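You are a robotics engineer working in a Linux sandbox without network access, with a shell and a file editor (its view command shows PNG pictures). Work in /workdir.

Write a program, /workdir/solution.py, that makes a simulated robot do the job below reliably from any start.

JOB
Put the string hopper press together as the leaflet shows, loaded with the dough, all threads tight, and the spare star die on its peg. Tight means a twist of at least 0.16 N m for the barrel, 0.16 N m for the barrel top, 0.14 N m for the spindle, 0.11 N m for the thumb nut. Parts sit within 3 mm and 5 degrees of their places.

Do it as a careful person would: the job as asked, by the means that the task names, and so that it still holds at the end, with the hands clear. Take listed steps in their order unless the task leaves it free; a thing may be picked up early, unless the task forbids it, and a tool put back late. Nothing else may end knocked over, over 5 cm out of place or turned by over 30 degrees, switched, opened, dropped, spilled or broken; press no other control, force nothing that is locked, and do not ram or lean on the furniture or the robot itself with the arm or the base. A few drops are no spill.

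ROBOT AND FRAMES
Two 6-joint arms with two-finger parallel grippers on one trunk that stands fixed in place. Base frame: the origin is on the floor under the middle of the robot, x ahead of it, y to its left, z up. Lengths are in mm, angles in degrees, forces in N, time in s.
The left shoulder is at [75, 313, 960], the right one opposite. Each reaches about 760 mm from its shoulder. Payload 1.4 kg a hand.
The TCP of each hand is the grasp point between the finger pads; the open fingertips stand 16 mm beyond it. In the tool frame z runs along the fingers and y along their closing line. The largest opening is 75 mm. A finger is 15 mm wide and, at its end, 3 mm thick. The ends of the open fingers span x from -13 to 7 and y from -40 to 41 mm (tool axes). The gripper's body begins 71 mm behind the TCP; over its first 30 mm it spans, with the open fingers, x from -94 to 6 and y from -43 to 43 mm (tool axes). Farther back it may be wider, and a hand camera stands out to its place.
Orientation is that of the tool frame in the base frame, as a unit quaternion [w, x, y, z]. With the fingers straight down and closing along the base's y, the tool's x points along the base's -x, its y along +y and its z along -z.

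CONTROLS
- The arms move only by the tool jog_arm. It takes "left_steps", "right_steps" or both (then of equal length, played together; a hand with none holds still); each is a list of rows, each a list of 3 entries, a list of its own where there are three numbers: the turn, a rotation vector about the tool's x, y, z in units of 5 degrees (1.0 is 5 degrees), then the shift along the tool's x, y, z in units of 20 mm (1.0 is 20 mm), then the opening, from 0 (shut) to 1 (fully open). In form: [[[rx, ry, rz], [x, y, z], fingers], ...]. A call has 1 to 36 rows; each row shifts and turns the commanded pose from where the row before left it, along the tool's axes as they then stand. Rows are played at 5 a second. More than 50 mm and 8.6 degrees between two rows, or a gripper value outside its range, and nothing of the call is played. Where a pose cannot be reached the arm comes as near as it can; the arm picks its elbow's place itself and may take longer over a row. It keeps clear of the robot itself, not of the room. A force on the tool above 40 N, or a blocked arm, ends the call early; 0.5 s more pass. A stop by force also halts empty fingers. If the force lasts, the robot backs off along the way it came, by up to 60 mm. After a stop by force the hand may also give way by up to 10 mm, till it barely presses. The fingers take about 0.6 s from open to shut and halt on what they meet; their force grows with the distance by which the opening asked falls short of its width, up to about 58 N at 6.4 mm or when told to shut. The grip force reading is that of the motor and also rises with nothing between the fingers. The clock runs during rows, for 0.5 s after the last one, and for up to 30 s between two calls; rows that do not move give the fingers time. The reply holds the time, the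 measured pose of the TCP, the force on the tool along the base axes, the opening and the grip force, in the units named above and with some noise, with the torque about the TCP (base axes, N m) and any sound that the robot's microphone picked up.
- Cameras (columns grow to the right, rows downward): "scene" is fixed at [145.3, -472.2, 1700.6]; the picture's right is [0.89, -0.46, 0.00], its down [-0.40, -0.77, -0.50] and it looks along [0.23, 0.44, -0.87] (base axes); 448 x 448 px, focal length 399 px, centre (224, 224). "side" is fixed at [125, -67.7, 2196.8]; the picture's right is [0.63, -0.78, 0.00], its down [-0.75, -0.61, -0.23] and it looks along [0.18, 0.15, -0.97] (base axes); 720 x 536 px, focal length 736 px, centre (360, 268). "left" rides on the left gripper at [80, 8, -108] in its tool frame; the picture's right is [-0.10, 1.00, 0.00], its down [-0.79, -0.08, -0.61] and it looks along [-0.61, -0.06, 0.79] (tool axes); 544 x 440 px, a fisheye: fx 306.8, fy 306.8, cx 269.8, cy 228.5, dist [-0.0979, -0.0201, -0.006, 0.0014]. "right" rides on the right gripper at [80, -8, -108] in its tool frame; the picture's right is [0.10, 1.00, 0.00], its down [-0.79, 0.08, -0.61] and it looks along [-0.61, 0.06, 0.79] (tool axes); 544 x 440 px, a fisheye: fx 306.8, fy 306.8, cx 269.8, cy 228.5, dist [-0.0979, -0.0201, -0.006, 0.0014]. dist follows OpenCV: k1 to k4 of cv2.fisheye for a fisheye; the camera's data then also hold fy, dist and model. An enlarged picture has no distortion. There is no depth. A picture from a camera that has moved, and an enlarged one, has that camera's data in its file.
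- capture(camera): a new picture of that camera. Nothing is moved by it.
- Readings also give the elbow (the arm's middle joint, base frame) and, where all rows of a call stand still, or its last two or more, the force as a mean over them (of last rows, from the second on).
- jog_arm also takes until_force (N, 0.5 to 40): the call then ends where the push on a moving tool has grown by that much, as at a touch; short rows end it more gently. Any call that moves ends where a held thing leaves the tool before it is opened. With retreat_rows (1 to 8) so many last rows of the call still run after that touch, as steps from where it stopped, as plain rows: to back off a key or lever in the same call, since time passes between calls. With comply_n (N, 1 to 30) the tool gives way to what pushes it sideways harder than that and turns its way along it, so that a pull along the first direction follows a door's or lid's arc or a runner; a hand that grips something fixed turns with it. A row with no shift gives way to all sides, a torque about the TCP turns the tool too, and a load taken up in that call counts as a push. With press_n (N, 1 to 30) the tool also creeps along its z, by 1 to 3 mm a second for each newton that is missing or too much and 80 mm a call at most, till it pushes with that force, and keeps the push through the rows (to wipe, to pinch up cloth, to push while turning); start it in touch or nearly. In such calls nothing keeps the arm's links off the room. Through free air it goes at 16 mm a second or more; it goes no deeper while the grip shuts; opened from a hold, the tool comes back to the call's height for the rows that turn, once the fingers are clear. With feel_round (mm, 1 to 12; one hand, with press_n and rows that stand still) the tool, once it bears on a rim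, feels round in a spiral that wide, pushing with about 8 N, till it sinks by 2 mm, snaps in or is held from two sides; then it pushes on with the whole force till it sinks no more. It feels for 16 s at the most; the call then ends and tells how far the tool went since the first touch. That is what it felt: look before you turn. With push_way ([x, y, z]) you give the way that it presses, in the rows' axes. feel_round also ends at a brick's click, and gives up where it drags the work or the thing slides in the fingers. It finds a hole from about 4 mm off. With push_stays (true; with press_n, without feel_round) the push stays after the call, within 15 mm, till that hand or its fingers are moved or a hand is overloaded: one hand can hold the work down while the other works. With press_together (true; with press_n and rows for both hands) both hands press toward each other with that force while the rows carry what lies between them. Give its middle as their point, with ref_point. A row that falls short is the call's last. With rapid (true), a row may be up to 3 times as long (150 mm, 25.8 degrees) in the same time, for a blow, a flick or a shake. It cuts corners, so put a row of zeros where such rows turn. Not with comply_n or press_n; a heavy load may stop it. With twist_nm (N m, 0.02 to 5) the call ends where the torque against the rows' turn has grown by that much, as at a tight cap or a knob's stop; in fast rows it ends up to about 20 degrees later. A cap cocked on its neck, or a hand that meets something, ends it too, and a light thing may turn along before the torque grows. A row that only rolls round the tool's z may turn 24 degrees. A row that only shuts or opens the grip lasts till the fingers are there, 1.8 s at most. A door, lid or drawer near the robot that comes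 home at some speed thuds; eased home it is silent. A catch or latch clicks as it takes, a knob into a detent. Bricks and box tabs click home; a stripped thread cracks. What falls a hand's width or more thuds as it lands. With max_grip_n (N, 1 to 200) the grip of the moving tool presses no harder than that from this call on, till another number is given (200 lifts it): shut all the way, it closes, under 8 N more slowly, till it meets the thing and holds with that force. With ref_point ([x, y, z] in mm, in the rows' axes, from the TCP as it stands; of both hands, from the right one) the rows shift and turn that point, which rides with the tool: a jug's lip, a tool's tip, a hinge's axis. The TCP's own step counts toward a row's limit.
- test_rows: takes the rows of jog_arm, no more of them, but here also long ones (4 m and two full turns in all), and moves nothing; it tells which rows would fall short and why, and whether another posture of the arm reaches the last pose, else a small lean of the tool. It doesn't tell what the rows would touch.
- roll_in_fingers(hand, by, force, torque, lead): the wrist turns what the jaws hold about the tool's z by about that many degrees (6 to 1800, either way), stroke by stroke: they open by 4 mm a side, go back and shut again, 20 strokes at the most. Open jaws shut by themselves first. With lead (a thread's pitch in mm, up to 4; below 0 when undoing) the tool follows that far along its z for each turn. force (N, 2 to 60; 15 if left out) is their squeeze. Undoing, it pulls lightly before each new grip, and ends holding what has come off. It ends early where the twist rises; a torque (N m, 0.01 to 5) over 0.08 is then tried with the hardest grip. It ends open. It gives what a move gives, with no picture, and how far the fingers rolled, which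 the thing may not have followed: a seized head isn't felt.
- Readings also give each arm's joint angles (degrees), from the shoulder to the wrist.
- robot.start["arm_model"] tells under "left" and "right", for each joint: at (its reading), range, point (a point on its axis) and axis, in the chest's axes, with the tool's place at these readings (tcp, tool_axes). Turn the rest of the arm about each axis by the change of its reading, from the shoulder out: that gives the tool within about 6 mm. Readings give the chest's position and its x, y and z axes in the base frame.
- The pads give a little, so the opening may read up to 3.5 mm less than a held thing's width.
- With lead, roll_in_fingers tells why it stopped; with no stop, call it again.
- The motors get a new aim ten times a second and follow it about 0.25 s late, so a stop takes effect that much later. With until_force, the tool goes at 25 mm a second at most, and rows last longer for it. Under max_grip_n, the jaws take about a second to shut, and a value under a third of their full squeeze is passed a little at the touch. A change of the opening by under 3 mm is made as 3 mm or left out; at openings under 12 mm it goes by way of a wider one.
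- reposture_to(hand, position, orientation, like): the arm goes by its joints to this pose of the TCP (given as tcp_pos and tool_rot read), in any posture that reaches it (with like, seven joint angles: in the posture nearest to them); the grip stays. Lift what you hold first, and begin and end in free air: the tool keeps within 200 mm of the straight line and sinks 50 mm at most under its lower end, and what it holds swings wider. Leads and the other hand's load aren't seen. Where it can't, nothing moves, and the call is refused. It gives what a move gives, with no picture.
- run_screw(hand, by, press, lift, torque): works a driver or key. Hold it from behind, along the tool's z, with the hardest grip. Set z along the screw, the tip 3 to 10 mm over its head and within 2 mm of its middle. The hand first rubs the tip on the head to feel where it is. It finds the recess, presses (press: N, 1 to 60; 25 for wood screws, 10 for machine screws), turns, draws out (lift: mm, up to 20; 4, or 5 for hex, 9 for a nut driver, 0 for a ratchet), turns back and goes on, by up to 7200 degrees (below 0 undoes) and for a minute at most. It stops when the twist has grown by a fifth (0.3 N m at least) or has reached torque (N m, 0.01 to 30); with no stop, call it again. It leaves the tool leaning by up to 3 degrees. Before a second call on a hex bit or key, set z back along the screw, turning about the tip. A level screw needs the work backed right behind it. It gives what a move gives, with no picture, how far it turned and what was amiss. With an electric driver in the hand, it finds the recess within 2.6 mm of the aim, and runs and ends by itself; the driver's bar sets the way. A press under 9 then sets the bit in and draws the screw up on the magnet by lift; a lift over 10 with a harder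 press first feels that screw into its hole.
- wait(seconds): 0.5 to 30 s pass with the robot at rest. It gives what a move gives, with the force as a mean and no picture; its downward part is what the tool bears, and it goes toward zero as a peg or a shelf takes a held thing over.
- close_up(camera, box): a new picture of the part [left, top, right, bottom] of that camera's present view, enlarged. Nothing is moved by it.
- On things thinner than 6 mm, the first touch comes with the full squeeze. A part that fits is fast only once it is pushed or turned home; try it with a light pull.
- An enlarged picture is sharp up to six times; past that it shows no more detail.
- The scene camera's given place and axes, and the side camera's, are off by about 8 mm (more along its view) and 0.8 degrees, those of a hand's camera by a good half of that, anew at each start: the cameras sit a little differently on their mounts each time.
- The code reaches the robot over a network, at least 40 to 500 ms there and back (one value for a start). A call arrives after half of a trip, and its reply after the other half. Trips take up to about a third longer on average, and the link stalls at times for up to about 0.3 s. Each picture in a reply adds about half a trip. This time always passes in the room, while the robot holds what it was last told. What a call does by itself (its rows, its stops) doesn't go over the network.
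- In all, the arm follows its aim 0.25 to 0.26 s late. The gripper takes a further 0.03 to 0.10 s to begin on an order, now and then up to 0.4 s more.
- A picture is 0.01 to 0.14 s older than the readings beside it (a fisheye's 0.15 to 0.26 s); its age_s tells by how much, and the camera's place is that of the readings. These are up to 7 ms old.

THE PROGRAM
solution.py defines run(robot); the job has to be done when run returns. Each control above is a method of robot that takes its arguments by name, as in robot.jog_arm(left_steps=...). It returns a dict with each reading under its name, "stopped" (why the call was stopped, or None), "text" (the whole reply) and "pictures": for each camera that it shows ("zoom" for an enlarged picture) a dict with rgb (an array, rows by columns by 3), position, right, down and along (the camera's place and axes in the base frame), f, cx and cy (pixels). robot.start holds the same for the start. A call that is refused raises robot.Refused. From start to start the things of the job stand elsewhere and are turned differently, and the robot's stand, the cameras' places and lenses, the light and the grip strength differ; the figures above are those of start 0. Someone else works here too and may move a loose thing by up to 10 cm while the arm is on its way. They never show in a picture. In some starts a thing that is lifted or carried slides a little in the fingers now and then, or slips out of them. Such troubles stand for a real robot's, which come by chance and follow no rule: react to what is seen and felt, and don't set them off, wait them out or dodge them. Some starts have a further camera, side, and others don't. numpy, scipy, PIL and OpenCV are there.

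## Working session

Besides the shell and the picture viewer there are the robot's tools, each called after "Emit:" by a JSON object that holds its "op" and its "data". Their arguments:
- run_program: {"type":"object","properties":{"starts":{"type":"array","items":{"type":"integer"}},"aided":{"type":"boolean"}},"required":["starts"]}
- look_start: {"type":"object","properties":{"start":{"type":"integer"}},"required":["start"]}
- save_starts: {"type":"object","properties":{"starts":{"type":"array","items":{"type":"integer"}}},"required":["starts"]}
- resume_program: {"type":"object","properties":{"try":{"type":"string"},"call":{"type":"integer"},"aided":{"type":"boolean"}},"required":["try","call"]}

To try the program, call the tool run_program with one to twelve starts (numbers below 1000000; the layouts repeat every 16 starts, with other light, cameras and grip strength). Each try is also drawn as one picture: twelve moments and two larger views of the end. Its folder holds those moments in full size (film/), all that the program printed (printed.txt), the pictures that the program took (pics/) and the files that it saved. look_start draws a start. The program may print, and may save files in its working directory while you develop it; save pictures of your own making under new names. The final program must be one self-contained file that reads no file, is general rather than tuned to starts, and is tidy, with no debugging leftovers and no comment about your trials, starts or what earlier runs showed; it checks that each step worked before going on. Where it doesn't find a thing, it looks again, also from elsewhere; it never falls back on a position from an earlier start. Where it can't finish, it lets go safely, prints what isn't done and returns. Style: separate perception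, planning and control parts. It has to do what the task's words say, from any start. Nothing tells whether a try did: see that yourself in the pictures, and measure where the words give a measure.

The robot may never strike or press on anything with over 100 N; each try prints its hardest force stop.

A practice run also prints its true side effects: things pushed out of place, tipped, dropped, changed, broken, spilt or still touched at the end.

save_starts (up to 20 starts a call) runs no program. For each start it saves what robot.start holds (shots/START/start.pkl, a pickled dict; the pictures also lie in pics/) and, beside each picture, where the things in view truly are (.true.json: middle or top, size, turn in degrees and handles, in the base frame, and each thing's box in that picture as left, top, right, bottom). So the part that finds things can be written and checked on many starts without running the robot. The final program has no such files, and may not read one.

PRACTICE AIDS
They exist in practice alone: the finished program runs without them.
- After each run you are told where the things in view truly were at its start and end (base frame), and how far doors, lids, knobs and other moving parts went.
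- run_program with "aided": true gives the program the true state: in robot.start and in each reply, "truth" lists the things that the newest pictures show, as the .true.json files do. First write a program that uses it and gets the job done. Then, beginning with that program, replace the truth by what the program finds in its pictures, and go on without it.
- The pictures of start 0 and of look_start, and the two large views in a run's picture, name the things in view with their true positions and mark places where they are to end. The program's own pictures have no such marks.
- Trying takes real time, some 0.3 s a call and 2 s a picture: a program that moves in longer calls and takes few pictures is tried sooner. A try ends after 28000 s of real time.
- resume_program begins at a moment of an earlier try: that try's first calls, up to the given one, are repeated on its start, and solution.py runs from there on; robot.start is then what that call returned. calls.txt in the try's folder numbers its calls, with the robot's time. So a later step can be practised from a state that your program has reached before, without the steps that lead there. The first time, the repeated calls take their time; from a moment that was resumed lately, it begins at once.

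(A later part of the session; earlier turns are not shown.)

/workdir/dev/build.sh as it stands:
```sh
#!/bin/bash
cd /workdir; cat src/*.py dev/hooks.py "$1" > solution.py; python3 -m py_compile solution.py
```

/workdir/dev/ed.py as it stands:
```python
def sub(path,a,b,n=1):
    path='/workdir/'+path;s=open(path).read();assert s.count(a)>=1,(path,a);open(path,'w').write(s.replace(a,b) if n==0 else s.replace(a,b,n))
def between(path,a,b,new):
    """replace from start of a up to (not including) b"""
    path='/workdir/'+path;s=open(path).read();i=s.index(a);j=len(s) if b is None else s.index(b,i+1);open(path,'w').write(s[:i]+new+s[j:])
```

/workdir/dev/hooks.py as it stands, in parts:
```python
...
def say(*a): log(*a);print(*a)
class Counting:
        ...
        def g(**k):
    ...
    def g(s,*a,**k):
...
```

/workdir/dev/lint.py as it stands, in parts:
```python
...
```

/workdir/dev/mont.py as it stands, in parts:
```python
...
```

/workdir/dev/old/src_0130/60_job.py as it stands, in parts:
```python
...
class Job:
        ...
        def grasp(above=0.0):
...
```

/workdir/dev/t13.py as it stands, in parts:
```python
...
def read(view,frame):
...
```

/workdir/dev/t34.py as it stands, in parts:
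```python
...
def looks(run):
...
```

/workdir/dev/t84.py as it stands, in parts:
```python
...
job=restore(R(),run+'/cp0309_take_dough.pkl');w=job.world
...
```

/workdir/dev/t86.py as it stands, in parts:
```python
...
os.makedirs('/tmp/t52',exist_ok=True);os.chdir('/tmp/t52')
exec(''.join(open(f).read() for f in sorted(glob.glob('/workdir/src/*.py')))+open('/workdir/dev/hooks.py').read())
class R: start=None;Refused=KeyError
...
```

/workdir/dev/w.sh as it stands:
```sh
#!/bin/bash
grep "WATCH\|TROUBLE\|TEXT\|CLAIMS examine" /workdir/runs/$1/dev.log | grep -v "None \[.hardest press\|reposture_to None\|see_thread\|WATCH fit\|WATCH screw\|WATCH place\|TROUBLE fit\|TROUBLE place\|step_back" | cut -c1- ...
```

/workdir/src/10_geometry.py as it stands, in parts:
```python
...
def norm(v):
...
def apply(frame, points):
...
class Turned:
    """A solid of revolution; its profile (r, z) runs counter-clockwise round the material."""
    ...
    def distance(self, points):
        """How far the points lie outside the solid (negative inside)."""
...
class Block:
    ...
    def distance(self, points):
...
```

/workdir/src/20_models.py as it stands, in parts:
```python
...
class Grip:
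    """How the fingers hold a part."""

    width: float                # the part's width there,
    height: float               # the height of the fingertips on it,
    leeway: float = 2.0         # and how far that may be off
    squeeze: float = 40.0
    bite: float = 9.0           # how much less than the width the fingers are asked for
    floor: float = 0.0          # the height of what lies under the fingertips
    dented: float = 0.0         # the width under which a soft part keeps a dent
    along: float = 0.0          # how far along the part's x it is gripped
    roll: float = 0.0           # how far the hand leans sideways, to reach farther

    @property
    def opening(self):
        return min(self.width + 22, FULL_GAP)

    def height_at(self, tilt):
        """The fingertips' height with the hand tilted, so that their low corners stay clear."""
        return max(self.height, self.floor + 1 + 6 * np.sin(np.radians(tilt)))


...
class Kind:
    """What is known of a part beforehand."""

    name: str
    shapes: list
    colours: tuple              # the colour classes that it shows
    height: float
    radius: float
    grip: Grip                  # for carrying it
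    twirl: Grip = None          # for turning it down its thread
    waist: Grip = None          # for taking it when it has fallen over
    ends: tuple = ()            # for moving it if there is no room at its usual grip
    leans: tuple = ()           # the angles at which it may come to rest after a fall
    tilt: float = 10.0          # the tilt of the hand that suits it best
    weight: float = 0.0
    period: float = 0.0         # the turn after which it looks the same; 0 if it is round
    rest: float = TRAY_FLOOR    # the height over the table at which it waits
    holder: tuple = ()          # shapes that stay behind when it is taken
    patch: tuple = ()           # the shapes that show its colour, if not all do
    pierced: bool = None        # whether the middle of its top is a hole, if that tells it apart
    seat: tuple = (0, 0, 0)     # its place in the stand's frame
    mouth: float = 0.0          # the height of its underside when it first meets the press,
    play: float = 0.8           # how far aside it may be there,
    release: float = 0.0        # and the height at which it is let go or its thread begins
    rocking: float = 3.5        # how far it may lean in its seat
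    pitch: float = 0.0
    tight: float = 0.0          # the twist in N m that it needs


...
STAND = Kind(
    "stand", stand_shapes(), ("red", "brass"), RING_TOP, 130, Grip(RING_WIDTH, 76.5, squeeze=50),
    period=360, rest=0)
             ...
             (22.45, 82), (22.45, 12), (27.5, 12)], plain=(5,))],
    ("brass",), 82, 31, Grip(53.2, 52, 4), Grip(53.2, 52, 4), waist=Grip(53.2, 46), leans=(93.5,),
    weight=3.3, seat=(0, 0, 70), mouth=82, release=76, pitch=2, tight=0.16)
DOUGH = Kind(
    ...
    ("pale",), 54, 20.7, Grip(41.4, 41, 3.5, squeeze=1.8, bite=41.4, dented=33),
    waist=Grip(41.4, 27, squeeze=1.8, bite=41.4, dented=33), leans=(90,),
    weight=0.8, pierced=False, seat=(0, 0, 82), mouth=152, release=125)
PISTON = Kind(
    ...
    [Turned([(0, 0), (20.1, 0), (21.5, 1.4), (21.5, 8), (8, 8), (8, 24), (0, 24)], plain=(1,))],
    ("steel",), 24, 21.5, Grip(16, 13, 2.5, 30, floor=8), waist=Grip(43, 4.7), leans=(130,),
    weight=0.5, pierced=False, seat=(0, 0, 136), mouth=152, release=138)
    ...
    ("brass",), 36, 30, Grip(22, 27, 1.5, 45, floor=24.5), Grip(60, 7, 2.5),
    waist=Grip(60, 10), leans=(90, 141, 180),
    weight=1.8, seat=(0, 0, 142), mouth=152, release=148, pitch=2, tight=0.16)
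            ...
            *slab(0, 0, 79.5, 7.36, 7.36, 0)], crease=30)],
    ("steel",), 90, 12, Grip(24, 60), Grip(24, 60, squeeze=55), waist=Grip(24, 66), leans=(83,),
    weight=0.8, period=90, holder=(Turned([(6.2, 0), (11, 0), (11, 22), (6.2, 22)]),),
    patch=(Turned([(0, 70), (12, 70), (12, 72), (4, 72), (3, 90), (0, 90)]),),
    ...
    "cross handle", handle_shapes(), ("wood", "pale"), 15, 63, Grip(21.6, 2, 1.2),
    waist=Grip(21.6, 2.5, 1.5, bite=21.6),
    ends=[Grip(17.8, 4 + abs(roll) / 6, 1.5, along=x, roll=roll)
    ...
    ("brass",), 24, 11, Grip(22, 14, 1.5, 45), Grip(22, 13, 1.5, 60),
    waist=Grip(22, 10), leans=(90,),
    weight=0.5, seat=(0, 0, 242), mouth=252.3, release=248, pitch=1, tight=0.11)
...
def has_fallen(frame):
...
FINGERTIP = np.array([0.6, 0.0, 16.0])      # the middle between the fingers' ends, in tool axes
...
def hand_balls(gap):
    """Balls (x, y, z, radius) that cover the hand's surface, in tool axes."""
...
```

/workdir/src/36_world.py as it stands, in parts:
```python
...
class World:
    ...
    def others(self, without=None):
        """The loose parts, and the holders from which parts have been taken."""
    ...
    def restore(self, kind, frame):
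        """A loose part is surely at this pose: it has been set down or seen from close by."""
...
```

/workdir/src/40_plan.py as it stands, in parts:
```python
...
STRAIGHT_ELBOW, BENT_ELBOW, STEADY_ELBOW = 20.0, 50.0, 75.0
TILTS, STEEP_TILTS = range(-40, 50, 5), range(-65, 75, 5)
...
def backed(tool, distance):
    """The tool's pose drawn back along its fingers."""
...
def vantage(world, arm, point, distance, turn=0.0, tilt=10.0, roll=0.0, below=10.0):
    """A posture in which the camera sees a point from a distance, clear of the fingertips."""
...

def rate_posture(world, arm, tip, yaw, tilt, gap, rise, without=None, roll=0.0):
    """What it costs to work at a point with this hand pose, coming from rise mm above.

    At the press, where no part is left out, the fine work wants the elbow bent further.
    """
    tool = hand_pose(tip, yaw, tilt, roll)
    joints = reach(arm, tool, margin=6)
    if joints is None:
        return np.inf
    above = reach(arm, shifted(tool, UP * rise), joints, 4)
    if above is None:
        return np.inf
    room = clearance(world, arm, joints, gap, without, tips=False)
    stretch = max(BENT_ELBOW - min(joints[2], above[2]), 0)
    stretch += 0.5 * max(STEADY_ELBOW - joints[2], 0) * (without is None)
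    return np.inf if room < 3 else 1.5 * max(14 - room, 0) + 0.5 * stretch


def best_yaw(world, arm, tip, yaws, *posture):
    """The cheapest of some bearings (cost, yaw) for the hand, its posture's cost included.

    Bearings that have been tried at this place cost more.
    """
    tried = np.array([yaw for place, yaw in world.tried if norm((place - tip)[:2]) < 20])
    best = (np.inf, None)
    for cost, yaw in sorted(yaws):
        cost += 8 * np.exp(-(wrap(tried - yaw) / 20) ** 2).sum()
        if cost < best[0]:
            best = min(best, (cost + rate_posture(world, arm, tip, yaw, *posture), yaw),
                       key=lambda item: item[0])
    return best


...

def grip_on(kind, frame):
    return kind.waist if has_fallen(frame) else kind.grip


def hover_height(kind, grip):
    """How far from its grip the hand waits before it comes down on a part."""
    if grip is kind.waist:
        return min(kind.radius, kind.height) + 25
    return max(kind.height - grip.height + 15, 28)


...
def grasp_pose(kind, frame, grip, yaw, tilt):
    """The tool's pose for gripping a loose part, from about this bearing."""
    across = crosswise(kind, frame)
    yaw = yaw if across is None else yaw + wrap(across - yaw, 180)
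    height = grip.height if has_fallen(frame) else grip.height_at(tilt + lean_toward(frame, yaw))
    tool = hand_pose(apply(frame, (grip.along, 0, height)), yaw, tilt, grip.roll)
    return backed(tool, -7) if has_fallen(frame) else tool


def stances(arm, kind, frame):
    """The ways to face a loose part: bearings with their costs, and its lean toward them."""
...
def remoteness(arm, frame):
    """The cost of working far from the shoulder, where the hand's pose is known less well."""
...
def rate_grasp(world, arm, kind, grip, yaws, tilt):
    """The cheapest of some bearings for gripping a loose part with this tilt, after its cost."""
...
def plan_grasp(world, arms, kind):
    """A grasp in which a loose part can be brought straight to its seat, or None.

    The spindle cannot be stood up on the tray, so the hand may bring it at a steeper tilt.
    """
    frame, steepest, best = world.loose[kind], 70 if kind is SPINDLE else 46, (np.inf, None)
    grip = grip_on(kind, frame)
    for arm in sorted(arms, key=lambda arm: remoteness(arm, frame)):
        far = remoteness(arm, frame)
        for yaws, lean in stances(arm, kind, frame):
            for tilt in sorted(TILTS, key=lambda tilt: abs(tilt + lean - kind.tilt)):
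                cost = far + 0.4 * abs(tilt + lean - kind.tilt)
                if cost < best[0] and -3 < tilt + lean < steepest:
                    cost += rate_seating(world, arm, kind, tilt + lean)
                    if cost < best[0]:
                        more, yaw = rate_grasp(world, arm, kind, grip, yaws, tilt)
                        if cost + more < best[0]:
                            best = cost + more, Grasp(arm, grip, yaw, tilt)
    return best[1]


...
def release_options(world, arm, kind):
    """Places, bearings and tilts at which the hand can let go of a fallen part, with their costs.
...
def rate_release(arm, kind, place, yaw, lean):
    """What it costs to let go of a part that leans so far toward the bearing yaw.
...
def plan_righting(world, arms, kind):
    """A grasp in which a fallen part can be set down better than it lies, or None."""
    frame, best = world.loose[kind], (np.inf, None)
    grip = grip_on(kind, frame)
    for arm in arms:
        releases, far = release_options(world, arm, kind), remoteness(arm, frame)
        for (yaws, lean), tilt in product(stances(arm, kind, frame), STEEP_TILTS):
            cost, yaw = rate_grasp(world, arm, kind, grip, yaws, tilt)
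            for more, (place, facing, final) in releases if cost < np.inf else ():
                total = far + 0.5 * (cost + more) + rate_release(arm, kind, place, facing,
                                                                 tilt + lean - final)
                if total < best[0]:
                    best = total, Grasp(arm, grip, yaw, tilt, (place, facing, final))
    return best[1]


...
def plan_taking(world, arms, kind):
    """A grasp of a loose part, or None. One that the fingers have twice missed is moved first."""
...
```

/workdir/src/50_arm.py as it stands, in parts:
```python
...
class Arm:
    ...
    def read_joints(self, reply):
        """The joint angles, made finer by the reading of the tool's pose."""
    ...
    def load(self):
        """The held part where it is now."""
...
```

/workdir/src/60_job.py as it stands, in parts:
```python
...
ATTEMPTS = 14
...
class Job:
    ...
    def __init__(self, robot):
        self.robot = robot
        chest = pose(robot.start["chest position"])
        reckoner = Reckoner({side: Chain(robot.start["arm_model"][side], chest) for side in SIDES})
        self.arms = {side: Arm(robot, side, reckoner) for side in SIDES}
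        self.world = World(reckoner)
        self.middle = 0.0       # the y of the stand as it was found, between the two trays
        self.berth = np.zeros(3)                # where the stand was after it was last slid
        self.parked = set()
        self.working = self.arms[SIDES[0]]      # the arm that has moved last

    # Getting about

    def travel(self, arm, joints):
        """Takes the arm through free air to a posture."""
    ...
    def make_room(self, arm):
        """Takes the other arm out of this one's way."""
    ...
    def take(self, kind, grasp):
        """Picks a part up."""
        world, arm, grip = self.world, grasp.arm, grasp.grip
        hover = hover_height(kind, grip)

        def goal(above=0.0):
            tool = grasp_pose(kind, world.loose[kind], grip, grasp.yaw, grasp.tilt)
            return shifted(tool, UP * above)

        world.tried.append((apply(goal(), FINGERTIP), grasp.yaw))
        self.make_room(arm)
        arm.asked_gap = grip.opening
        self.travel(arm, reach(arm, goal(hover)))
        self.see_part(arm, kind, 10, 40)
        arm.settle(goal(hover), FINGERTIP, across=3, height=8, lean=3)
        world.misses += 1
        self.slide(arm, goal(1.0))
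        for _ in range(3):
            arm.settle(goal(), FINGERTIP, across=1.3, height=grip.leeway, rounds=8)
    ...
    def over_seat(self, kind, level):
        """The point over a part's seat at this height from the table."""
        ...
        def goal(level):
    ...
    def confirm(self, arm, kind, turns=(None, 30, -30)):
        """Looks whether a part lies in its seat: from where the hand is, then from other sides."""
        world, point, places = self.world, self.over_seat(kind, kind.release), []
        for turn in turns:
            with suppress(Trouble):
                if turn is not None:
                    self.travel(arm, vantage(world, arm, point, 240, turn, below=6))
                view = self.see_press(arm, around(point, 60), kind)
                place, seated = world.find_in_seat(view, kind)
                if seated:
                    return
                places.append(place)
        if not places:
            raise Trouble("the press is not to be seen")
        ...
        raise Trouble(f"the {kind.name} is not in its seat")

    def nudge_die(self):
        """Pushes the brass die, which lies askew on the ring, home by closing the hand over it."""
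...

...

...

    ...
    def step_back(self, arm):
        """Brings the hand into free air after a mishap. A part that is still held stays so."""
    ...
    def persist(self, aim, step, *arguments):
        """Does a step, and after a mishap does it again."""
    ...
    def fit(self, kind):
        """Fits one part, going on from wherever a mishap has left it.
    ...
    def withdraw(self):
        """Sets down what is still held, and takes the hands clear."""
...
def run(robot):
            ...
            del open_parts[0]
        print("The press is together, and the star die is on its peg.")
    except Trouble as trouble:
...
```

```bash
cd /workdir; cat > /tmp/e1.py <<'P'
import sys,re
sys.path.insert(0,'/workdir/dev')
from ed import *
m='src/20_models.py';p='src/40_plan.py';j='src/60_job.py'
sub(m,"    waist: Grip = None          # for taking it when it has fallen over\n","    waists: tuple = ()          # for taking it when it has fallen over, the best first\n")
sub(m,"Grip(53.2, 52, 4), waist=Grip(53.2, 46), leans=(93.5,),\n    weight=3.3,","Grip(53.2, 52, 4), waists=[Grip(53.2, 46)],\n    leans=(93.5,), weight=3.3,")
sub(m,"    waist=Grip(41.4, 27, squeeze=1.8, bite=41.4, dented=33), leans=(90,),\n    weight=0.8, pierced=False,","    waists=[Grip(41.4, height, squeeze=1.8, bite=41.4, dented=33) for height in (27, 38, 45)],\n    leans=(90,), weight=0.8, pierced=False,")
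sub(m,"waist=Grip(43, 4.7)","waists=[Grip(43, 4.7)]")
sub(m,"waist=Grip(60, 10)","waists=[Grip(60, 10)]")
sub(m,"waist=Grip(24, 66), leans=(83,),\n    weight=0.8, period=90, holder=(Turned([(6.2, 0), (11, 0), (11, 22), (6.2, 22)]),),","waists=[Grip(24, 66)], leans=(83,),\n    weight=0.8, period=90, holder=(Turned([(6.2, 0), (11, 0), (11, 22), (6.2, 22)]),),")
sub(m,"waist=Grip(21.6, 2.5, 1.5, bite=21.6)","waists=[Grip(21.6, 2.5, 1.5, bite=21.6)]")
sub(m,"waist=Grip(22, 10)","waists=[Grip(22, 10)]")
sub(p,'''def grip_on(kind, frame):
    return kind.waist if has_fallen(frame) else kind.grip
''','''def grips_on(kind, frame):
    """The grips for a loose part as it lies, each after its cost."""
    grips = kind.waists if has_fallen(frame) else [kind.grip]
    return [(2.0 * rank, grip) for rank, grip in enumerate(grips)]
''')
sub(p,"    if grip is kind.waist:","    if grip in kind.waists:")
sub(p,'''    grip = grip_on(kind, frame)
    for arm in sorted(arms, key=lambda arm: remoteness(arm, frame)):
        far = remoteness(arm, frame)
''','''    arms = sorted(arms, key=lambda arm: remoteness(arm, frame))
    for arm, (worse, grip) in product(arms, grips_on(kind, frame)):
        far = remoteness(arm, frame) + worse
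''')
sub(p,'''    grip = grip_on(kind, frame)
    for arm in arms:
        releases, far = release_options(world, arm, kind), remoteness(arm, frame)
        for (yaws, lean), tilt in product(stances(arm, kind, frame), STEEP_TILTS):
            cost, yaw = rate_grasp(world, arm, kind, grip, yaws, tilt)
            for more, (place, facing, final) in releases if cost < np.inf else ():
                total = far + 0.5 * (cost + more) + rate_release(arm, kind, place, facing,
                                                                 tilt + lean - final)
''','''    for arm in arms:
        releases, far = release_options(world, arm, kind), remoteness(arm, frame)
        for (worse, grip), (yaws, lean), tilt in product(
                grips_on(kind, frame), stances(arm, kind, frame), STEEP_TILTS):
            cost, yaw = rate_grasp(world, arm, kind, grip, yaws, tilt)
            for more, (place, facing, final) in releases if cost < np.inf else ():
                total = (far + worse + 0.5 * (cost + more)
                         + rate_release(arm, kind, place, facing, tilt + lean - final))
''')
sub(p,'''def rate_posture(world''','''def crowding(world, tool, gap):
    """By how much the fingers, as they close from this gap, come too near to the press."""
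    press = world.press()
    if press.distance([apply(tool, FINGERTIP)])[0] > 100:
        return 0.0
    balls = np.vstack([hand_balls(5 * round((gap - closed) / 5)) for closed in (0, 10, 20)])
    return max(4 - press.distance(apply(tool, balls[balls[:, 3] == 0, :3])).min(), 0)


def rate_posture(world''')
sub(p,'''    stretch += 0.5 * max(STEADY_ELBOW - joints[2], 0) * (without is None)
    return np.inf if room < 3 else 1.5 * max(14 - room, 0) + 0.5 * stretch
''','''    cost = np.inf if room < 3 else 1.5 * max(14 - room, 0) + 0.5 * stretch
    if without is None:
        return cost + 0.25 * max(STEADY_ELBOW - joints[2], 0)
    return cost if without is STAND else cost + 5 * crowding(world, tool, gap)
''')
sub(p,"if norm((place - tip)[:2]) < 20])","if norm((place - tip)[:2]) < 12])")
P
python3 /tmp/e1.py; grep -n "waist\b\|STAND)" src/*.py dev/hooks.py | head; grep -n "without is STAND\|, STAND" src/*.py; python3 dev/lint.py; awk 'length>100' src/*.py; tail -3 runs/105_start240/printed.txt | cut -c1-100; python3 - <<'P'
import pickle
f=open('/workdir/runs/105_start240/looks.pkl','rb');last=None
while True:
    try: r=pickle.load(f)
    except EOFError: break
    t=r['truth'].get('star die')
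    if t and r['n']>300:
        s=(t['centre'],t['tilt'])
        if s!=last: print(r['n'],s,end='; ');last=s
print(r['truth']['press stand'])
P
```

```text
dev/hooks.py:80:    t=true(kind);s=true(STAND)
dev/hooks.py:136:    w.loose[kind]=pose(turn=(0,90,0)) if kind.waist else np.eye(4)
src/34_reckon.py:30:        self.covariance = np.diag(np.r_[ERROR_SPREAD, ERROR_SPREAD, STAND_SPREAD] ** 2)
src/34_reckon.py:59:        self.covariance[STAND_SLOT, STAND_SLOT] += np.diag([shift, shift, 0, 0, 0, turn]) ** 2
src/34_reckon.py:70:        matrix[:, STAND_SLOT] = np.eye(6)
src/36_world.py:48:        return [*([] if without is STAND else [self.press(without)]), *self.others(without)]
src/40_plan.py:175:    return cost if without is STAND else cost + 5 * crowding(world, tool, gap)
never used: ['run', '_']
edges ['eye']
hides ['eye']
no docstring: ['stand_shapes']
Attempt 14 to fit the dough failed: the fingers did not close on the dough.
Stopped: it was not possible to fit the dough. Not done: dough, piston, barrel top, spindle, cross h
calls 610 real 1769s
303 ([465.0, 65.0, 741.0], 0); 376 ([465.0, 64.0, 743.0], 6); 382 ([465.0, 64.0, 743.0], 7); 399 ([465.0, 64.0, 741.0], 0); 408 ([465.0, 64.0, 745.0], 14); 415 ([465.0, 64.0, 741.0], 0); 428 ([465.0, 65.0, 745.0], 16); 435 ([465.0, 64.0, 741.0], 0); 442 ([464.0, 66.0, 749.0], 34); 449 ([466.0, 64.0, 741.0], 0); 456 ([464.0, 66.0, 748.0], 32); 461 ([459.0, 69.0, 747.0], 39); 468 ([455.0, 76.0, 744.0], 29); 479 ([456.0, 76.0, 745.0], 32); 486 ([455.0, 77.0, 744.0], 28); 498 ([455.0, 76.0, 745.0], 31); 505 ([454.0, 77.0, 744.0], 28); 519 ([455.0, 77.0, 745.0], 30); 529 ([453.0, 76.0, 745.0], 30); 536 ([452.0, 78.0, 743.0], 27); 549 ([451.0, 76.0, 744.0], 30); 559 ([450.0, 75.0, 745.0], 30); 576 ([450.0, 72.0, 744.0], 28); 589 ([449.0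, 73.0, 745.0], 32); {'name': 'press stand', 'centre': [401.0, 75.0, 761.0], 'size': [184.0, 136.0, 82.0], 'yaw': 172.0, 'tilt': 0, 'foot_top_z': [720.0, 802.0]}
```

```bash
cd /workdir; cat > /tmp/e2.py <<'P'
import sys,re
sys.path.insert(0,'/workdir/dev')
from ed import *
p='src/40_plan.py';j='src/60_job.py'
sub(p,"    return cost if without is STAND else cost + 5 * crowding(world, tool, gap)\n","    return cost + 5 * crowding(world, tool, gap)\n")
sub('src/36_world.py',"        return [*([] if without is STAND else [self.press(without)]), *self.others(without)]","        return [self.press(without), *self.others(without)]")
sub('dev/hooks.py',"if kind.waist else","if kind.waists else")
P
python3 /tmp/e2.py; grep -n "obstacles(" src/*.py | cut -c1-140; cat > dev/t87.py <<'P'
exec(open('/workdir/dev/t84.py').read().split("if __name__")[0])
import time
for i in range(5):
    t=time.time();g=plan_taking(w,job.arms.values(),DOUGH)
    tool=grasp_pose(DOUGH,w.loose[DOUGH],g.grip,g.yaw,g.tilt)
    print(g.arm.side,g.grip.height,g.tilt,g.release,'crowd %.1f'%crowding(w,tool,g.grip.opening),'%.1fs'%(time.time()-t))
    w.tried.append((apply(tool,FINGERTIP),g.yaw))
P
python3 dev/t87.py
```

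```text
src/36_world.py:47:    def obstacles(self, without=None):
src/36_world.py:105:        seen = fit_in_depth(view, expected, spread, self.obstacles(kind), slide, 0.85)
src/36_world.py:108:            other = fit_in_depth(view, overturned, spread, self.obstacles(kind), slide, 0.85)
src/36_world.py:253:        return Group(self.obstacles(kind)).distance(points).min() > 20
src/40_plan.py:72:    for body in world.obstacles(without):
392 [[ -0.     0.75  -0.66 -34.96]
 [ -0.    -0.66  -0.75 -16.28]
 [ -1.    -0.     0.    31.41]
 [  0.     0.     0.     1.  ]]
left 45 -30 (array([485.29, 484.46, 717.58]), np.float64(-51.573671309470456), 45) crowd 1.2 14.4s
left 45 -30 (array([485.29, 484.46, 717.58]), np.float64(-51.573671309470456), 45) crowd 1.2 14.2s
left 45 -30 (array([485.29, 484.46, 717.58]), np.float64(-51.573671309470456), 45) crowd 1.2 14.1s
left 45 -30 (array([485.29, 484.46, 717.58]), np.float64(-51.573671309470456), 45) crowd 1.2 14.5s
left 27 -35 (array([485.29, 484.46, 717.58]), np.float64(-51.573671309470456), 45) crowd 7.2 14.5s
```

```bash
cd /workdir; cat > /tmp/e3.py <<'P'
import sys,re
sys.path.insert(0,'/workdir/dev')
from ed import *
j='src/60_job.py'
sub(j,'''        self.working = self.arms[SIDES[0]]      # the arm that has moved last
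''','''        self.working = self.arms[SIDES[0]]      # the arm that has moved last
        self.peg_in_doubt = False               # whether the fingers have been close to it since
''')
sub(j,'''        world.tried.append((apply(goal(), FINGERTIP), grasp.yaw))
''','''        tip = apply(goal(), FINGERTIP)
        world.tried.append((tip, grasp.yaw))
        self.peg_in_doubt |= norm(tip - self.over_seat(STAR_DIE, STAR_DIE.release)) < 80
''')
sub(j,'''    def nudge_die(self):''','''    def check_peg(self):
        """Looks at the star die once more, and puts it back if it has been knocked off."""
        world, point = self.world, self.over_seat(STAR_DIE, STAR_DIE.release)
        if STAR_DIE not in world.fitted:
            self.fit(STAR_DIE)
            return
        turns = {arm: [turn for turn in (0, 30, -30, 60, -60)
                       if seat_vantage(world, arm, point, turn) is not None]
                 for arm in self.arms.values()}
        arm = max(turns, key=lambda arm: len(turns[arm]))
        self.make_room(arm)
        self.confirm(arm, STAR_DIE, turns[arm])

    def nudge_die(self):''')
sub(j,"self.travel(arm, vantage(world, arm, point, 240, turn, below=6))","self.travel(arm, seat_vantage(world, arm, point, turn))")
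sub(j,'''        print("The press is together''','''        if job.peg_in_doubt:
            open_parts.append(STAR_DIE)
            job.persist("to keep the star die on its peg", job.check_peg)
        print("The press is together''')
sub('src/40_plan.py','''def crowding(''','''def seat_vantage(world, arm, point, turn):
    """A posture for a close look at a seat on the press."""
    return vantage(world, arm, point, 240, turn, below=6)


def crowding(''')
sub(j,"# whether the fingers have been close to it since","# whether a part has been picked up beside the peg")
P
python3 /tmp/e3.py; python3 dev/lint.py; awk 'length>100' src/*.py
cat > dev/x75.py <<'P'
@guarded
def run(robot):
    real=robot.start
    job=restore(robot,'/workdir/runs/105_start240/cp0309_take_dough.pkl');CALLS[0]=312;w=job.world
    for a in job.arms.values():
        a.joints=a.read_joints(real);a.order=a.joints.copy();a.gap=min(real[a.side+'_finger_gap'],75)
    job.parked.discard(job.working);job.step_back(job.working)
    global ATTEMPTS;ATTEMPTS=9
    try:
        job.persist('to fit the dough',job.fit,DOUGH)
    except (Trouble,robot.Refused) as t: say('Stopped',t)
    say('doubt',job.peg_in_doubt);ATTEMPTS=3
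    try:
        job.persist('peg',job.check_peg)
    except (Trouble,robot.Refused) as t: say('Stopped',t)
    job.withdraw();say('calls',CALLS[0])
P
dev/build.sh dev/x75.py
```

```text
never used: ['run', '_']
edges ['eye']
hides ['eye']
no docstring: ['stand_shapes']
```

Emit:
{"op": "resume_program", "data": {"try": "105_start240", "call": 312, "aided": true}}

```text
start 240: the program ran to its end; ended at 864 s after 148 calls; force stops 0; side effects: none; picture: runs/107_start240/film.png
truly, at the start (base frame, mm): press stand middle [520.0, 114.0, 761.0], turned 172.0 degrees; brass die middle [444.0, 320.0, 735.0], turned -93.0 degrees; star die middle [449.0, 424.0, 735.0], turned -93.0 degrees; dough roll middle [569.0, 418.0, 751.0], turned -93.0 degrees; piston middle [403.0, -112.0, 736.0], turned -83.0 degrees; cross handle middle [483.0, -152.0, 731.0], turned -83.0 degrees; barrel middle [556.0, -93.0, 765.0], turned -83.0 degrees; barrel top middle [590.0, 335.0, 742.0], turned -64.0 degrees; spindle middle [569.0, -197.0, 769.0], turned -83.0 degrees; thumb nut middle [416.0, -216.0, 736.0], turned -83.0 degrees; parts tray middle [512.0, 376.0, 727.0], turned -93.0 degrees; parts tray middle [484.0, -162.0, 733.0], turned -83.0 degrees
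truly, at the end (base frame, mm): press stand middle [402.0, 73.0, 761.0], turned 172.0 degrees; brass die middle [377.0, 76.0, 800.0], turned -132.0 degrees; star die middle [465.0, 67.0, 749.0], turned -140.0 degrees; dough roll middle [378.0, 76.0, 829.0], turned 78.0 degrees; piston middle [403.0, -112.0, 736.0], turned -83.0 degrees; cross handle middle [483.0, -152.0, 731.0], turned -83.0 degrees; barrel middle [377.0, 77.0, 831.0], turned 10.0 degrees; barrel top middle [590.0, 335.0, 742.0], turned -64.0 degrees; spindle middle [569.0, -197.0, 769.0], turned -83.0 degrees; thumb nut middle [416.0, -216.0, 736.0], turned -83.0 degrees; parts tray middle [512.0, 376.0, 727.0], turned -93.0 degrees; parts tray middle [484.0, -162.0, 733.0], turned -83.0 degrees; yellow t-shirt middle [532.0, 700.0, 742.0], its own corners (two of the hem, then the upper outer ends) [[481.0, 676.0, 723.0], [536.0, 706.0, 722.0], [565.0, 638.0, 721.0], [488.0, 815.0, 721.0]], the middle of its top edge [578.0, 735.0, 722.0], 22% lying open
Attempt 1 to fit the dough failed: the dough is not in its seat.
doubt True
Attempt 1 peg failed: the star die is not in its seat.
Attempt 2 peg failed: the star die is not to be seen.
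Attempt 3 peg failed: the star die is not in its seat.
Stopped it was not possible peg
calls 460
```

```bash
cd /workdir; dev/w.sh 107_start240 190; python3 - <<'P'
import pickle
f=open('/workdir/runs/107_start240/looks.pkl','rb');last=None
while True:
    try: r=pickle.load(f)
    except EOFError: break
    t=r['truth'].get('star die')
    if t and r['n']>300:
        s=(t['centre'],t['tilt'])
        if s!=last: print(r['n'],s,end='; ');last=s
P
ls runs/107_start240/v*.jpg | sed 's/.*\///' | tr '\n' ' '
```

```text
[322] TROUBLE confirm dough the dough is not in its seat ([434.0, 104.0, 752.0], [728.0, 776.0], -50.0, 90)
[334] WATCH locate dough  off [57. 28.] z 8 yaw 138 tilt 90 stand [377.  76.] 172 
[334] WATCH plan_taking dough left along 0.0 lean 89 grasp 72 -30 release [485. 484. 718.] -75 45
[360] WATCH take dough  off [57. 29.] z 16 yaw 111 tilt 84 stand [377.  76.] 172 
[377] WATCH put_back dough  off [122. 404.] z 4 yaw -34 tilt 0 stand [377.  76.] 172 
[381] CLAIMS examine dough 0.83 lean 0 bearing 0 at [485. 492. 718.] ([499.0, 480.0, 751.0], [724.0, 778.0], 138.0, 0)
[381] WATCH locate dough  off [122. 404.] z 4 yaw -34 tilt 0 stand [377.  76.] 172 
[388] WATCH take dough  off [121. 404.] z 16 yaw -34 tilt 0 stand [377.  76.] 172 
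[391] WATCH bring dough  off [1. 3.] z 169 yaw -92 tilt 0 stand [377.  76.] 172 -34.96517116095455
[404] WATCH put_in dough  off [-0.  1.] z 122 yaw -93 tilt 1 stand [377.  76.] 172 
[407] WATCH confirm dough est z 82.0 off [ 1. -0.] z 82 yaw -94 tilt 0 stand [377.  76.] 172 
[410] TROUBLE confirm star die the star die is not in its seat ([465.0, 67.0, 749.0], [727.0, 771.0], -140.0, 39)
[429] CLAIMS examine star die False ([465.0, 67.0, 749.0], [727.0, 771.0], -140.0, 39)
[444] CLAIMS examine star die False ([465.0, 67.0, 749.0], [727.0, 771.0], -140.0, 39)
[447] TROUBLE locate star die the star die is not to be seen ([465.0, 67.0, 749.0], [727.0, 771.0], -140.0, 39)
[455] TROUBLE confirm star die the star die is not in its seat ([465.0, 67.0, 749.0], [727.0, 771.0], -140.0, 39)
[458] WATCH put_back None  None 
[460] WATCH put_back None  None 
[460] WATCH put_back None  None 
316 ([465.0, 65.0, 741.0], 0); 348 ([465.0, 65.0, 747.0], 25); 352 ([465.0, 67.0, 749.0], 39); v0316.jpg v0319.jpg v0322.jpg v0337.jpg v0348.jpg v0352.jpg v0358.jpg v0381.jpg v0384.jpg v0386.jpg v0391.jpg v0393.jpg v0401.jpg v0403.jpg v0407.jpg v0410.jpg v0455.jpg 
```

```bash
cd /workdir; python3 dev/mont.py /tmp/m.jpg 3 500 runs/107_start240/v0337.jpg runs/107_start240/v0348.jpg runs/107_start240/v0352.jpg runs/107_start240/v0358.jpg runs/107_start240/v0410.jpg runs/107_start240/v0455.jpg; awk -F'[][]' '$2>=335 && $2<=360' runs/107_start240/dev.log | sed -E 's/ lag .* gap / gap /; s/ sd .*//' | cut -c1-150
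```

```text
[335] l relax<travel t614 tip [463.5 331.4 963.6] gap 63.2 0.0 f [4.2 1.3 1.6] m [-0.01, 0.03, 0.0]
[336] l follow<travel t617 tip [439.9 114.7 784.9] gap 63.2 0.0 f [1.6 0.6 1.4] m [0.04, 0.04, -0.1]
[337] fit fit_in_depth sup 0.93 d [-4.07  1.53  5.39 -0.21  0.27 -0.66]
[338] l settle<take t619 tip [425.  117.7 781. ] gap 63.2 0.1 f [ 7.8 -1.1 -2.3] m [0.02, 0.0, 0.0]
[339] l settle<take t620 tip [429.6 116.6 776.7] gap 63.2 0.1 f [-0.5 -0.4  1. ] m [0.06, 0.07, 0.01]
[340] l settle<take t621 tip [429.7 116.2 781.1] gap 63.2 0.0 f [ 5.8  0.3 -3.6] m [0.02, -0.11, -0.04]
[341] l relax<settle t622 tip [429.5 116.4 780.1] gap 63.2 0.0 f [2.4 0.5 0.1] m [0.01, 0.02, -0.02]
[342] l follow<slide t624 tip [430.7 116.8 746. ] gap 63.2 0.1 f [-8.4  1.3  2.7] m [0.02, 0.03, 0.01]
[343] l settle<take t626 tip [431.6 116.7 745.3] gap 63.2 0.1 f [-0.2  0.1  1.7] m [0.04, 0.07, -0.01]
[344] l settle<take t627 tip [430.9 116.2 744.4] gap 63.2 0.2 f [-13.3   2.8   5.1] m [0.08, -0.13, -0.05]
[345] l settle<take t628 tip [431.6 116.5 744.3] gap 63.2 0.0 f [ 5.3 -0.5  2.4] m [0.09, 0.03, 0.01]
[346] l settle<take t629 tip [429.7 116.1 743.2] gap 63.2 0.0 f [-7.7  0.5  2.6] m [-0.01, -0.06, 0.0]
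[347] l relax<settle t630 tip [429.6 116.1 742.9] gap 63.2 0.1 f [-0.5  0.1  0. ] m [0.03, 0.01, 0.01]
[348] fit fit_in_depth sup 0.95 d [ 0.71  1.5   0.5   0.02 -0.6   0.11]
[349] l settle<take t631 tip [430.5 117.2 741.7] gap 63.2 0.0 f [ 3.  -0.4  1. ] m [-0.07, 0.11, 0.01]
[350] l settle<take t633 tip [430.6 117.5 741.6] gap 63.2 0.1 f [1.7 0.  0. ] m [-0.05, 0.11, 0.01]
[351] l relax<settle t634 tip [429.3 117.2 740.2] gap 63.2 0.0 f [ 5.6 -0.8 -0.5] m [-0.05, 0.05, -0.05]
[352] fit fit_in_depth sup 0.94 d [ 0.29 -0.1   0.43  0.16 -0.22 -0.02]
[353] l settle<take t635 tip [429.6 118.3 740.1] gap 63.2 0.0 f [-2.3  0.7 -2.1] m [-0.06, -0.01, 0.0]
[354] l settle<take t636 tip [429.9 118.5 740.4] gap 63.2 0.1 f [ 2.3 -0.8 -1.5] m [0.02, -0.01, 0.02]
[355] l settle<take t637 tip [430.  118.6 740.6] gap 63.2 0.1 f [ 0.6  1.  -2.5] m [0.0, -0.05, 0.02]
[356] l settle<take t639 tip [430.9 117.6 742.4] gap 63.2 0.0 f [12.8 -1.6 -5.5] m [-0.02, 0.1, -0.06]
[357] l relax<settle t640 tip [431.3 117.6 741.6] gap 63.2 0.0 f [11.4 -1.5 -3.5] m [-0.05, 0.09, -0.08]
[358] fit fit_in_depth sup 0.97 d [-0.07 -0.56 -0.39 -0.36 -0.14 -0.07]
[359] l set_gap<close t645 tip [430.7 117.7 741.2] gap 34.0 5.8 f [-0.4  0.4  0. ] m [-0.02, 0.03, 0.0]
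[360] l follow<slide t648 tip [431.  117.8 757.7] gap 33.5 2.0 f [ 2.3 -0.3 -3.3] m [0.0, -0.03, -0.01]
[360] WATCH take dough  off [57. 29.] z 16 yaw 111 tilt 84 stand [377.  76.] 172 
[360] CHECKPOINT cp0360_take_dough 360 real 812s
```

View /tmp/m.jpg

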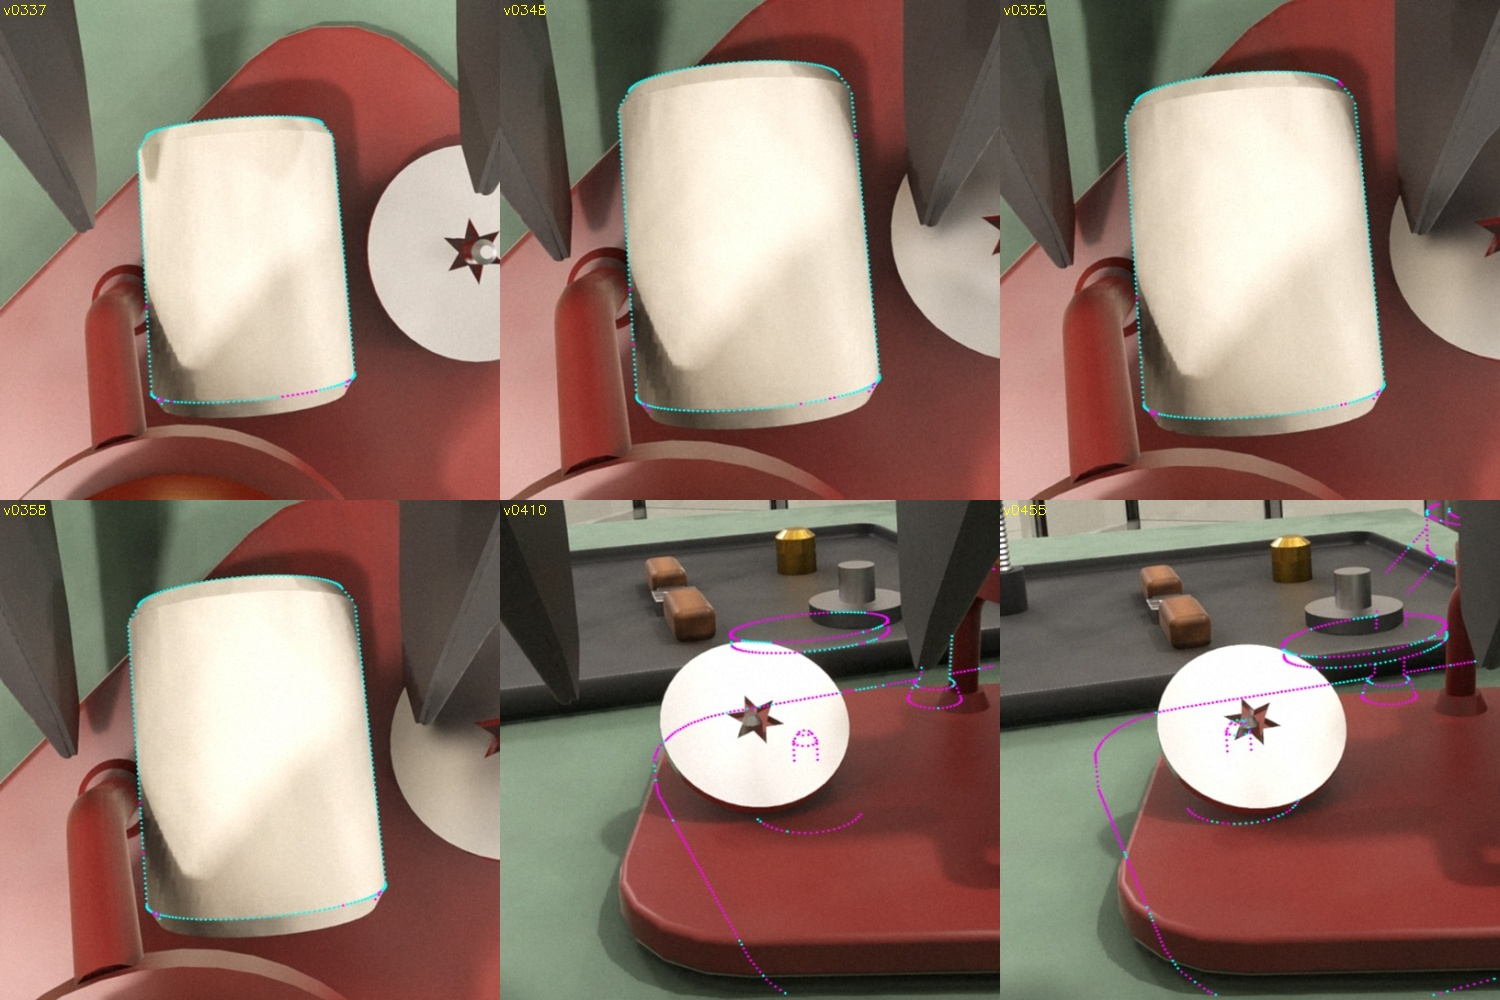

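```bash
cd /workdir; cat > /tmp/e4.py <<'P'
import sys,re
sys.path.insert(0,'/workdir/dev')
from ed import *
m='src/20_models.py';p='src/40_plan.py'
sub(m,"    roll: float = 0.0           # how far the hand leans sideways, to reach farther\n","    roll: float = 0.0           # how far the hand leans sideways, to reach farther\n    depth: float = 7.0          # how far the fingertips reach past the middle of a fallen part\n")
sub(m,"    waists=[Grip(41.4, height, squeeze=1.8, bite=41.4, dented=33) for height in (27, 38, 45)],\n","    waists=[Grip(41.4, height, squeeze=1.8, bite=41.4, dented=33, depth=depth)\n            for height, depth in ((27, 7), (38, 1), (44, 1))],\n")
sub(p,"backed(tool, -7) if","backed(tool, -grip.depth) if")
sub(p,"    return max(4 - press.distance(","    return max(6 - press.distance(")
P
python3 /tmp/e4.py; python3 dev/t87.py | tail -5; dev/build.sh dev/x75.py
```

```text
left 38 -30 (array([485.29, 484.46, 717.58]), np.float64(-51.573671309470456), 45) crowd 0.9 16.3s
left 38 -30 (array([485.29, 484.46, 717.58]), np.float64(-51.573671309470456), 45) crowd 0.9 16.3s
left 38 -30 (array([485.29, 484.46, 717.58]), np.float64(-51.573671309470456), 45) crowd 0.9 17.5s
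left 38 -30 (array([485.29, 484.46, 717.58]), np.float64(-51.573671309470456), 45) crowd 0.9 17.5s
left 38 -30 (array([485.29, 484.46, 717.58]), np.float64(-51.573671309470456), 45) crowd 0.9 17.9s
```

Emit:
{"op": "resume_program", "data": {"try": "105_start240", "call": 312, "aided": true}}

```text
start 240: the program ran to its end; ended at 748 s after 94 calls; force stops 0; side effects: none; picture: runs/108_start240/film.png
truly, at the start (base frame, mm): press stand middle [520.0, 114.0, 761.0], turned 172.0 degrees; brass die middle [444.0, 320.0, 735.0], turned -93.0 degrees; star die middle [449.0, 424.0, 735.0], turned -93.0 degrees; dough roll middle [569.0, 418.0, 751.0], turned -93.0 degrees; piston middle [403.0, -112.0, 736.0], turned -83.0 degrees; cross handle middle [483.0, -152.0, 731.0], turned -83.0 degrees; barrel middle [556.0, -93.0, 765.0], turned -83.0 degrees; barrel top middle [590.0, 335.0, 742.0], turned -64.0 degrees; spindle middle [569.0, -197.0, 769.0], turned -83.0 degrees; thumb nut middle [416.0, -216.0, 736.0], turned -83.0 degrees; parts tray middle [512.0, 376.0, 727.0], turned -93.0 degrees; parts tray middle [484.0, -162.0, 733.0], turned -83.0 degrees
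truly, at the end (base frame, mm): press stand middle [402.0, 73.0, 761.0], turned 172.0 degrees; brass die middle [377.0, 76.0, 800.0], turned -132.0 degrees; star die middle [465.0, 65.0, 741.0], turned -138.0 degrees; dough roll middle [379.0, 75.0, 829.0], turned 83.0 degrees; piston middle [403.0, -112.0, 736.0], turned -83.0 degrees; cross handle middle [483.0, -152.0, 731.0], turned -83.0 degrees; barrel middle [377.0, 77.0, 831.0], turned 10.0 degrees; barrel top middle [590.0, 335.0, 742.0], turned -64.0 degrees; spindle middle [569.0, -197.0, 769.0], turned -83.0 degrees; thumb nut middle [416.0, -216.0, 736.0], turned -83.0 degrees; parts tray middle [512.0, 376.0, 727.0], turned -93.0 degrees; parts tray middle [484.0, -162.0, 733.0], turned -83.0 degrees; yellow t-shirt middle [532.0, 700.0, 742.0], its own corners (two of the hem, then the upper outer ends) [[481.0, 676.0, 723.0], [536.0, 706.0, 722.0], [565.0, 638.0, 721.0], [488.0, 815.0, 721.0]], the middle of its top edge [578.0, 735.0, 722.0], 22% lying open
Attempt 1 to fit the dough failed: the dough is not in its seat.
doubt True
calls 406
```

```bash
cd /workdir; cat > dev/t88.py <<'P'
import sys,os,glob
os.makedirs('/tmp/t52',exist_ok=True);os.chdir('/tmp/t52')
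exec(''.join(open(f).read() for f in sorted(glob.glob(sys.argv[1]+'/*.py')))+open('/workdir/dev/hooks.py').read())
class R: start=None;Refused=KeyError
for run in sorted(glob.glob('/workdir/runs/105_*')):
    out=[]
    for cp in sorted(glob.glob(run+'/cp*_fit_*.pkl')+glob.glob(run+'/cp*_draw_*.pkl')):
        job=restore(R(),cp);w=job.world;todo=[k for k in PARTS if k not in w.fitted]
        if not todo or todo[0] not in w.loose: continue
        k=todo[0];g=plan_grasp(w,job.arms.values(),k)
        out.append(g and '%s%d/%d'%(g.arm.side[0],g.tilt,g.yaw))
    print(run[-12:],*out,flush=True)
P
(python3 dev/t88.py /workdir/src > /tmp/a.txt &  python3 dev/t88.py /workdir/dev/old/src_0835 > /tmp/b.txt; wait); diff /tmp/a.txt /tmp/b.txt && echo same; head -3 /tmp/a.txt; python3 dev/lint.py; awk 'length>100' src/*.py; cat src/*.py > solution.py; python3 -c "import ast;ast.parse(open('solution.py').read())"; wc -l solution.py; grep -n -i "open(\|truth\|pickle\|start [0-9]\|trial\|debug" solution.py
```

```text
same
105_start240 l10/19 l0/4 r20/23 l15/14
105_start241 l10/9 l0/-13 r10/19 l10/3 r5/29 l10/-11 r10/4 r15/91 r15/51
105_start242 l10/10 l0/-6 r15/17 l20/8 r15/25 l10/-1 r35/4 r30/88 r35/7
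never used: ['run', '_']
edges ['eye']
hides ['eye']
no docstring: ['stand_shapes']
2952 solution.py
```

```bash
cd /workdir; cp solution.py dev/old/solution_109.py; cp -r src dev/old/src_0925; echo ok
```

```text
ok
```

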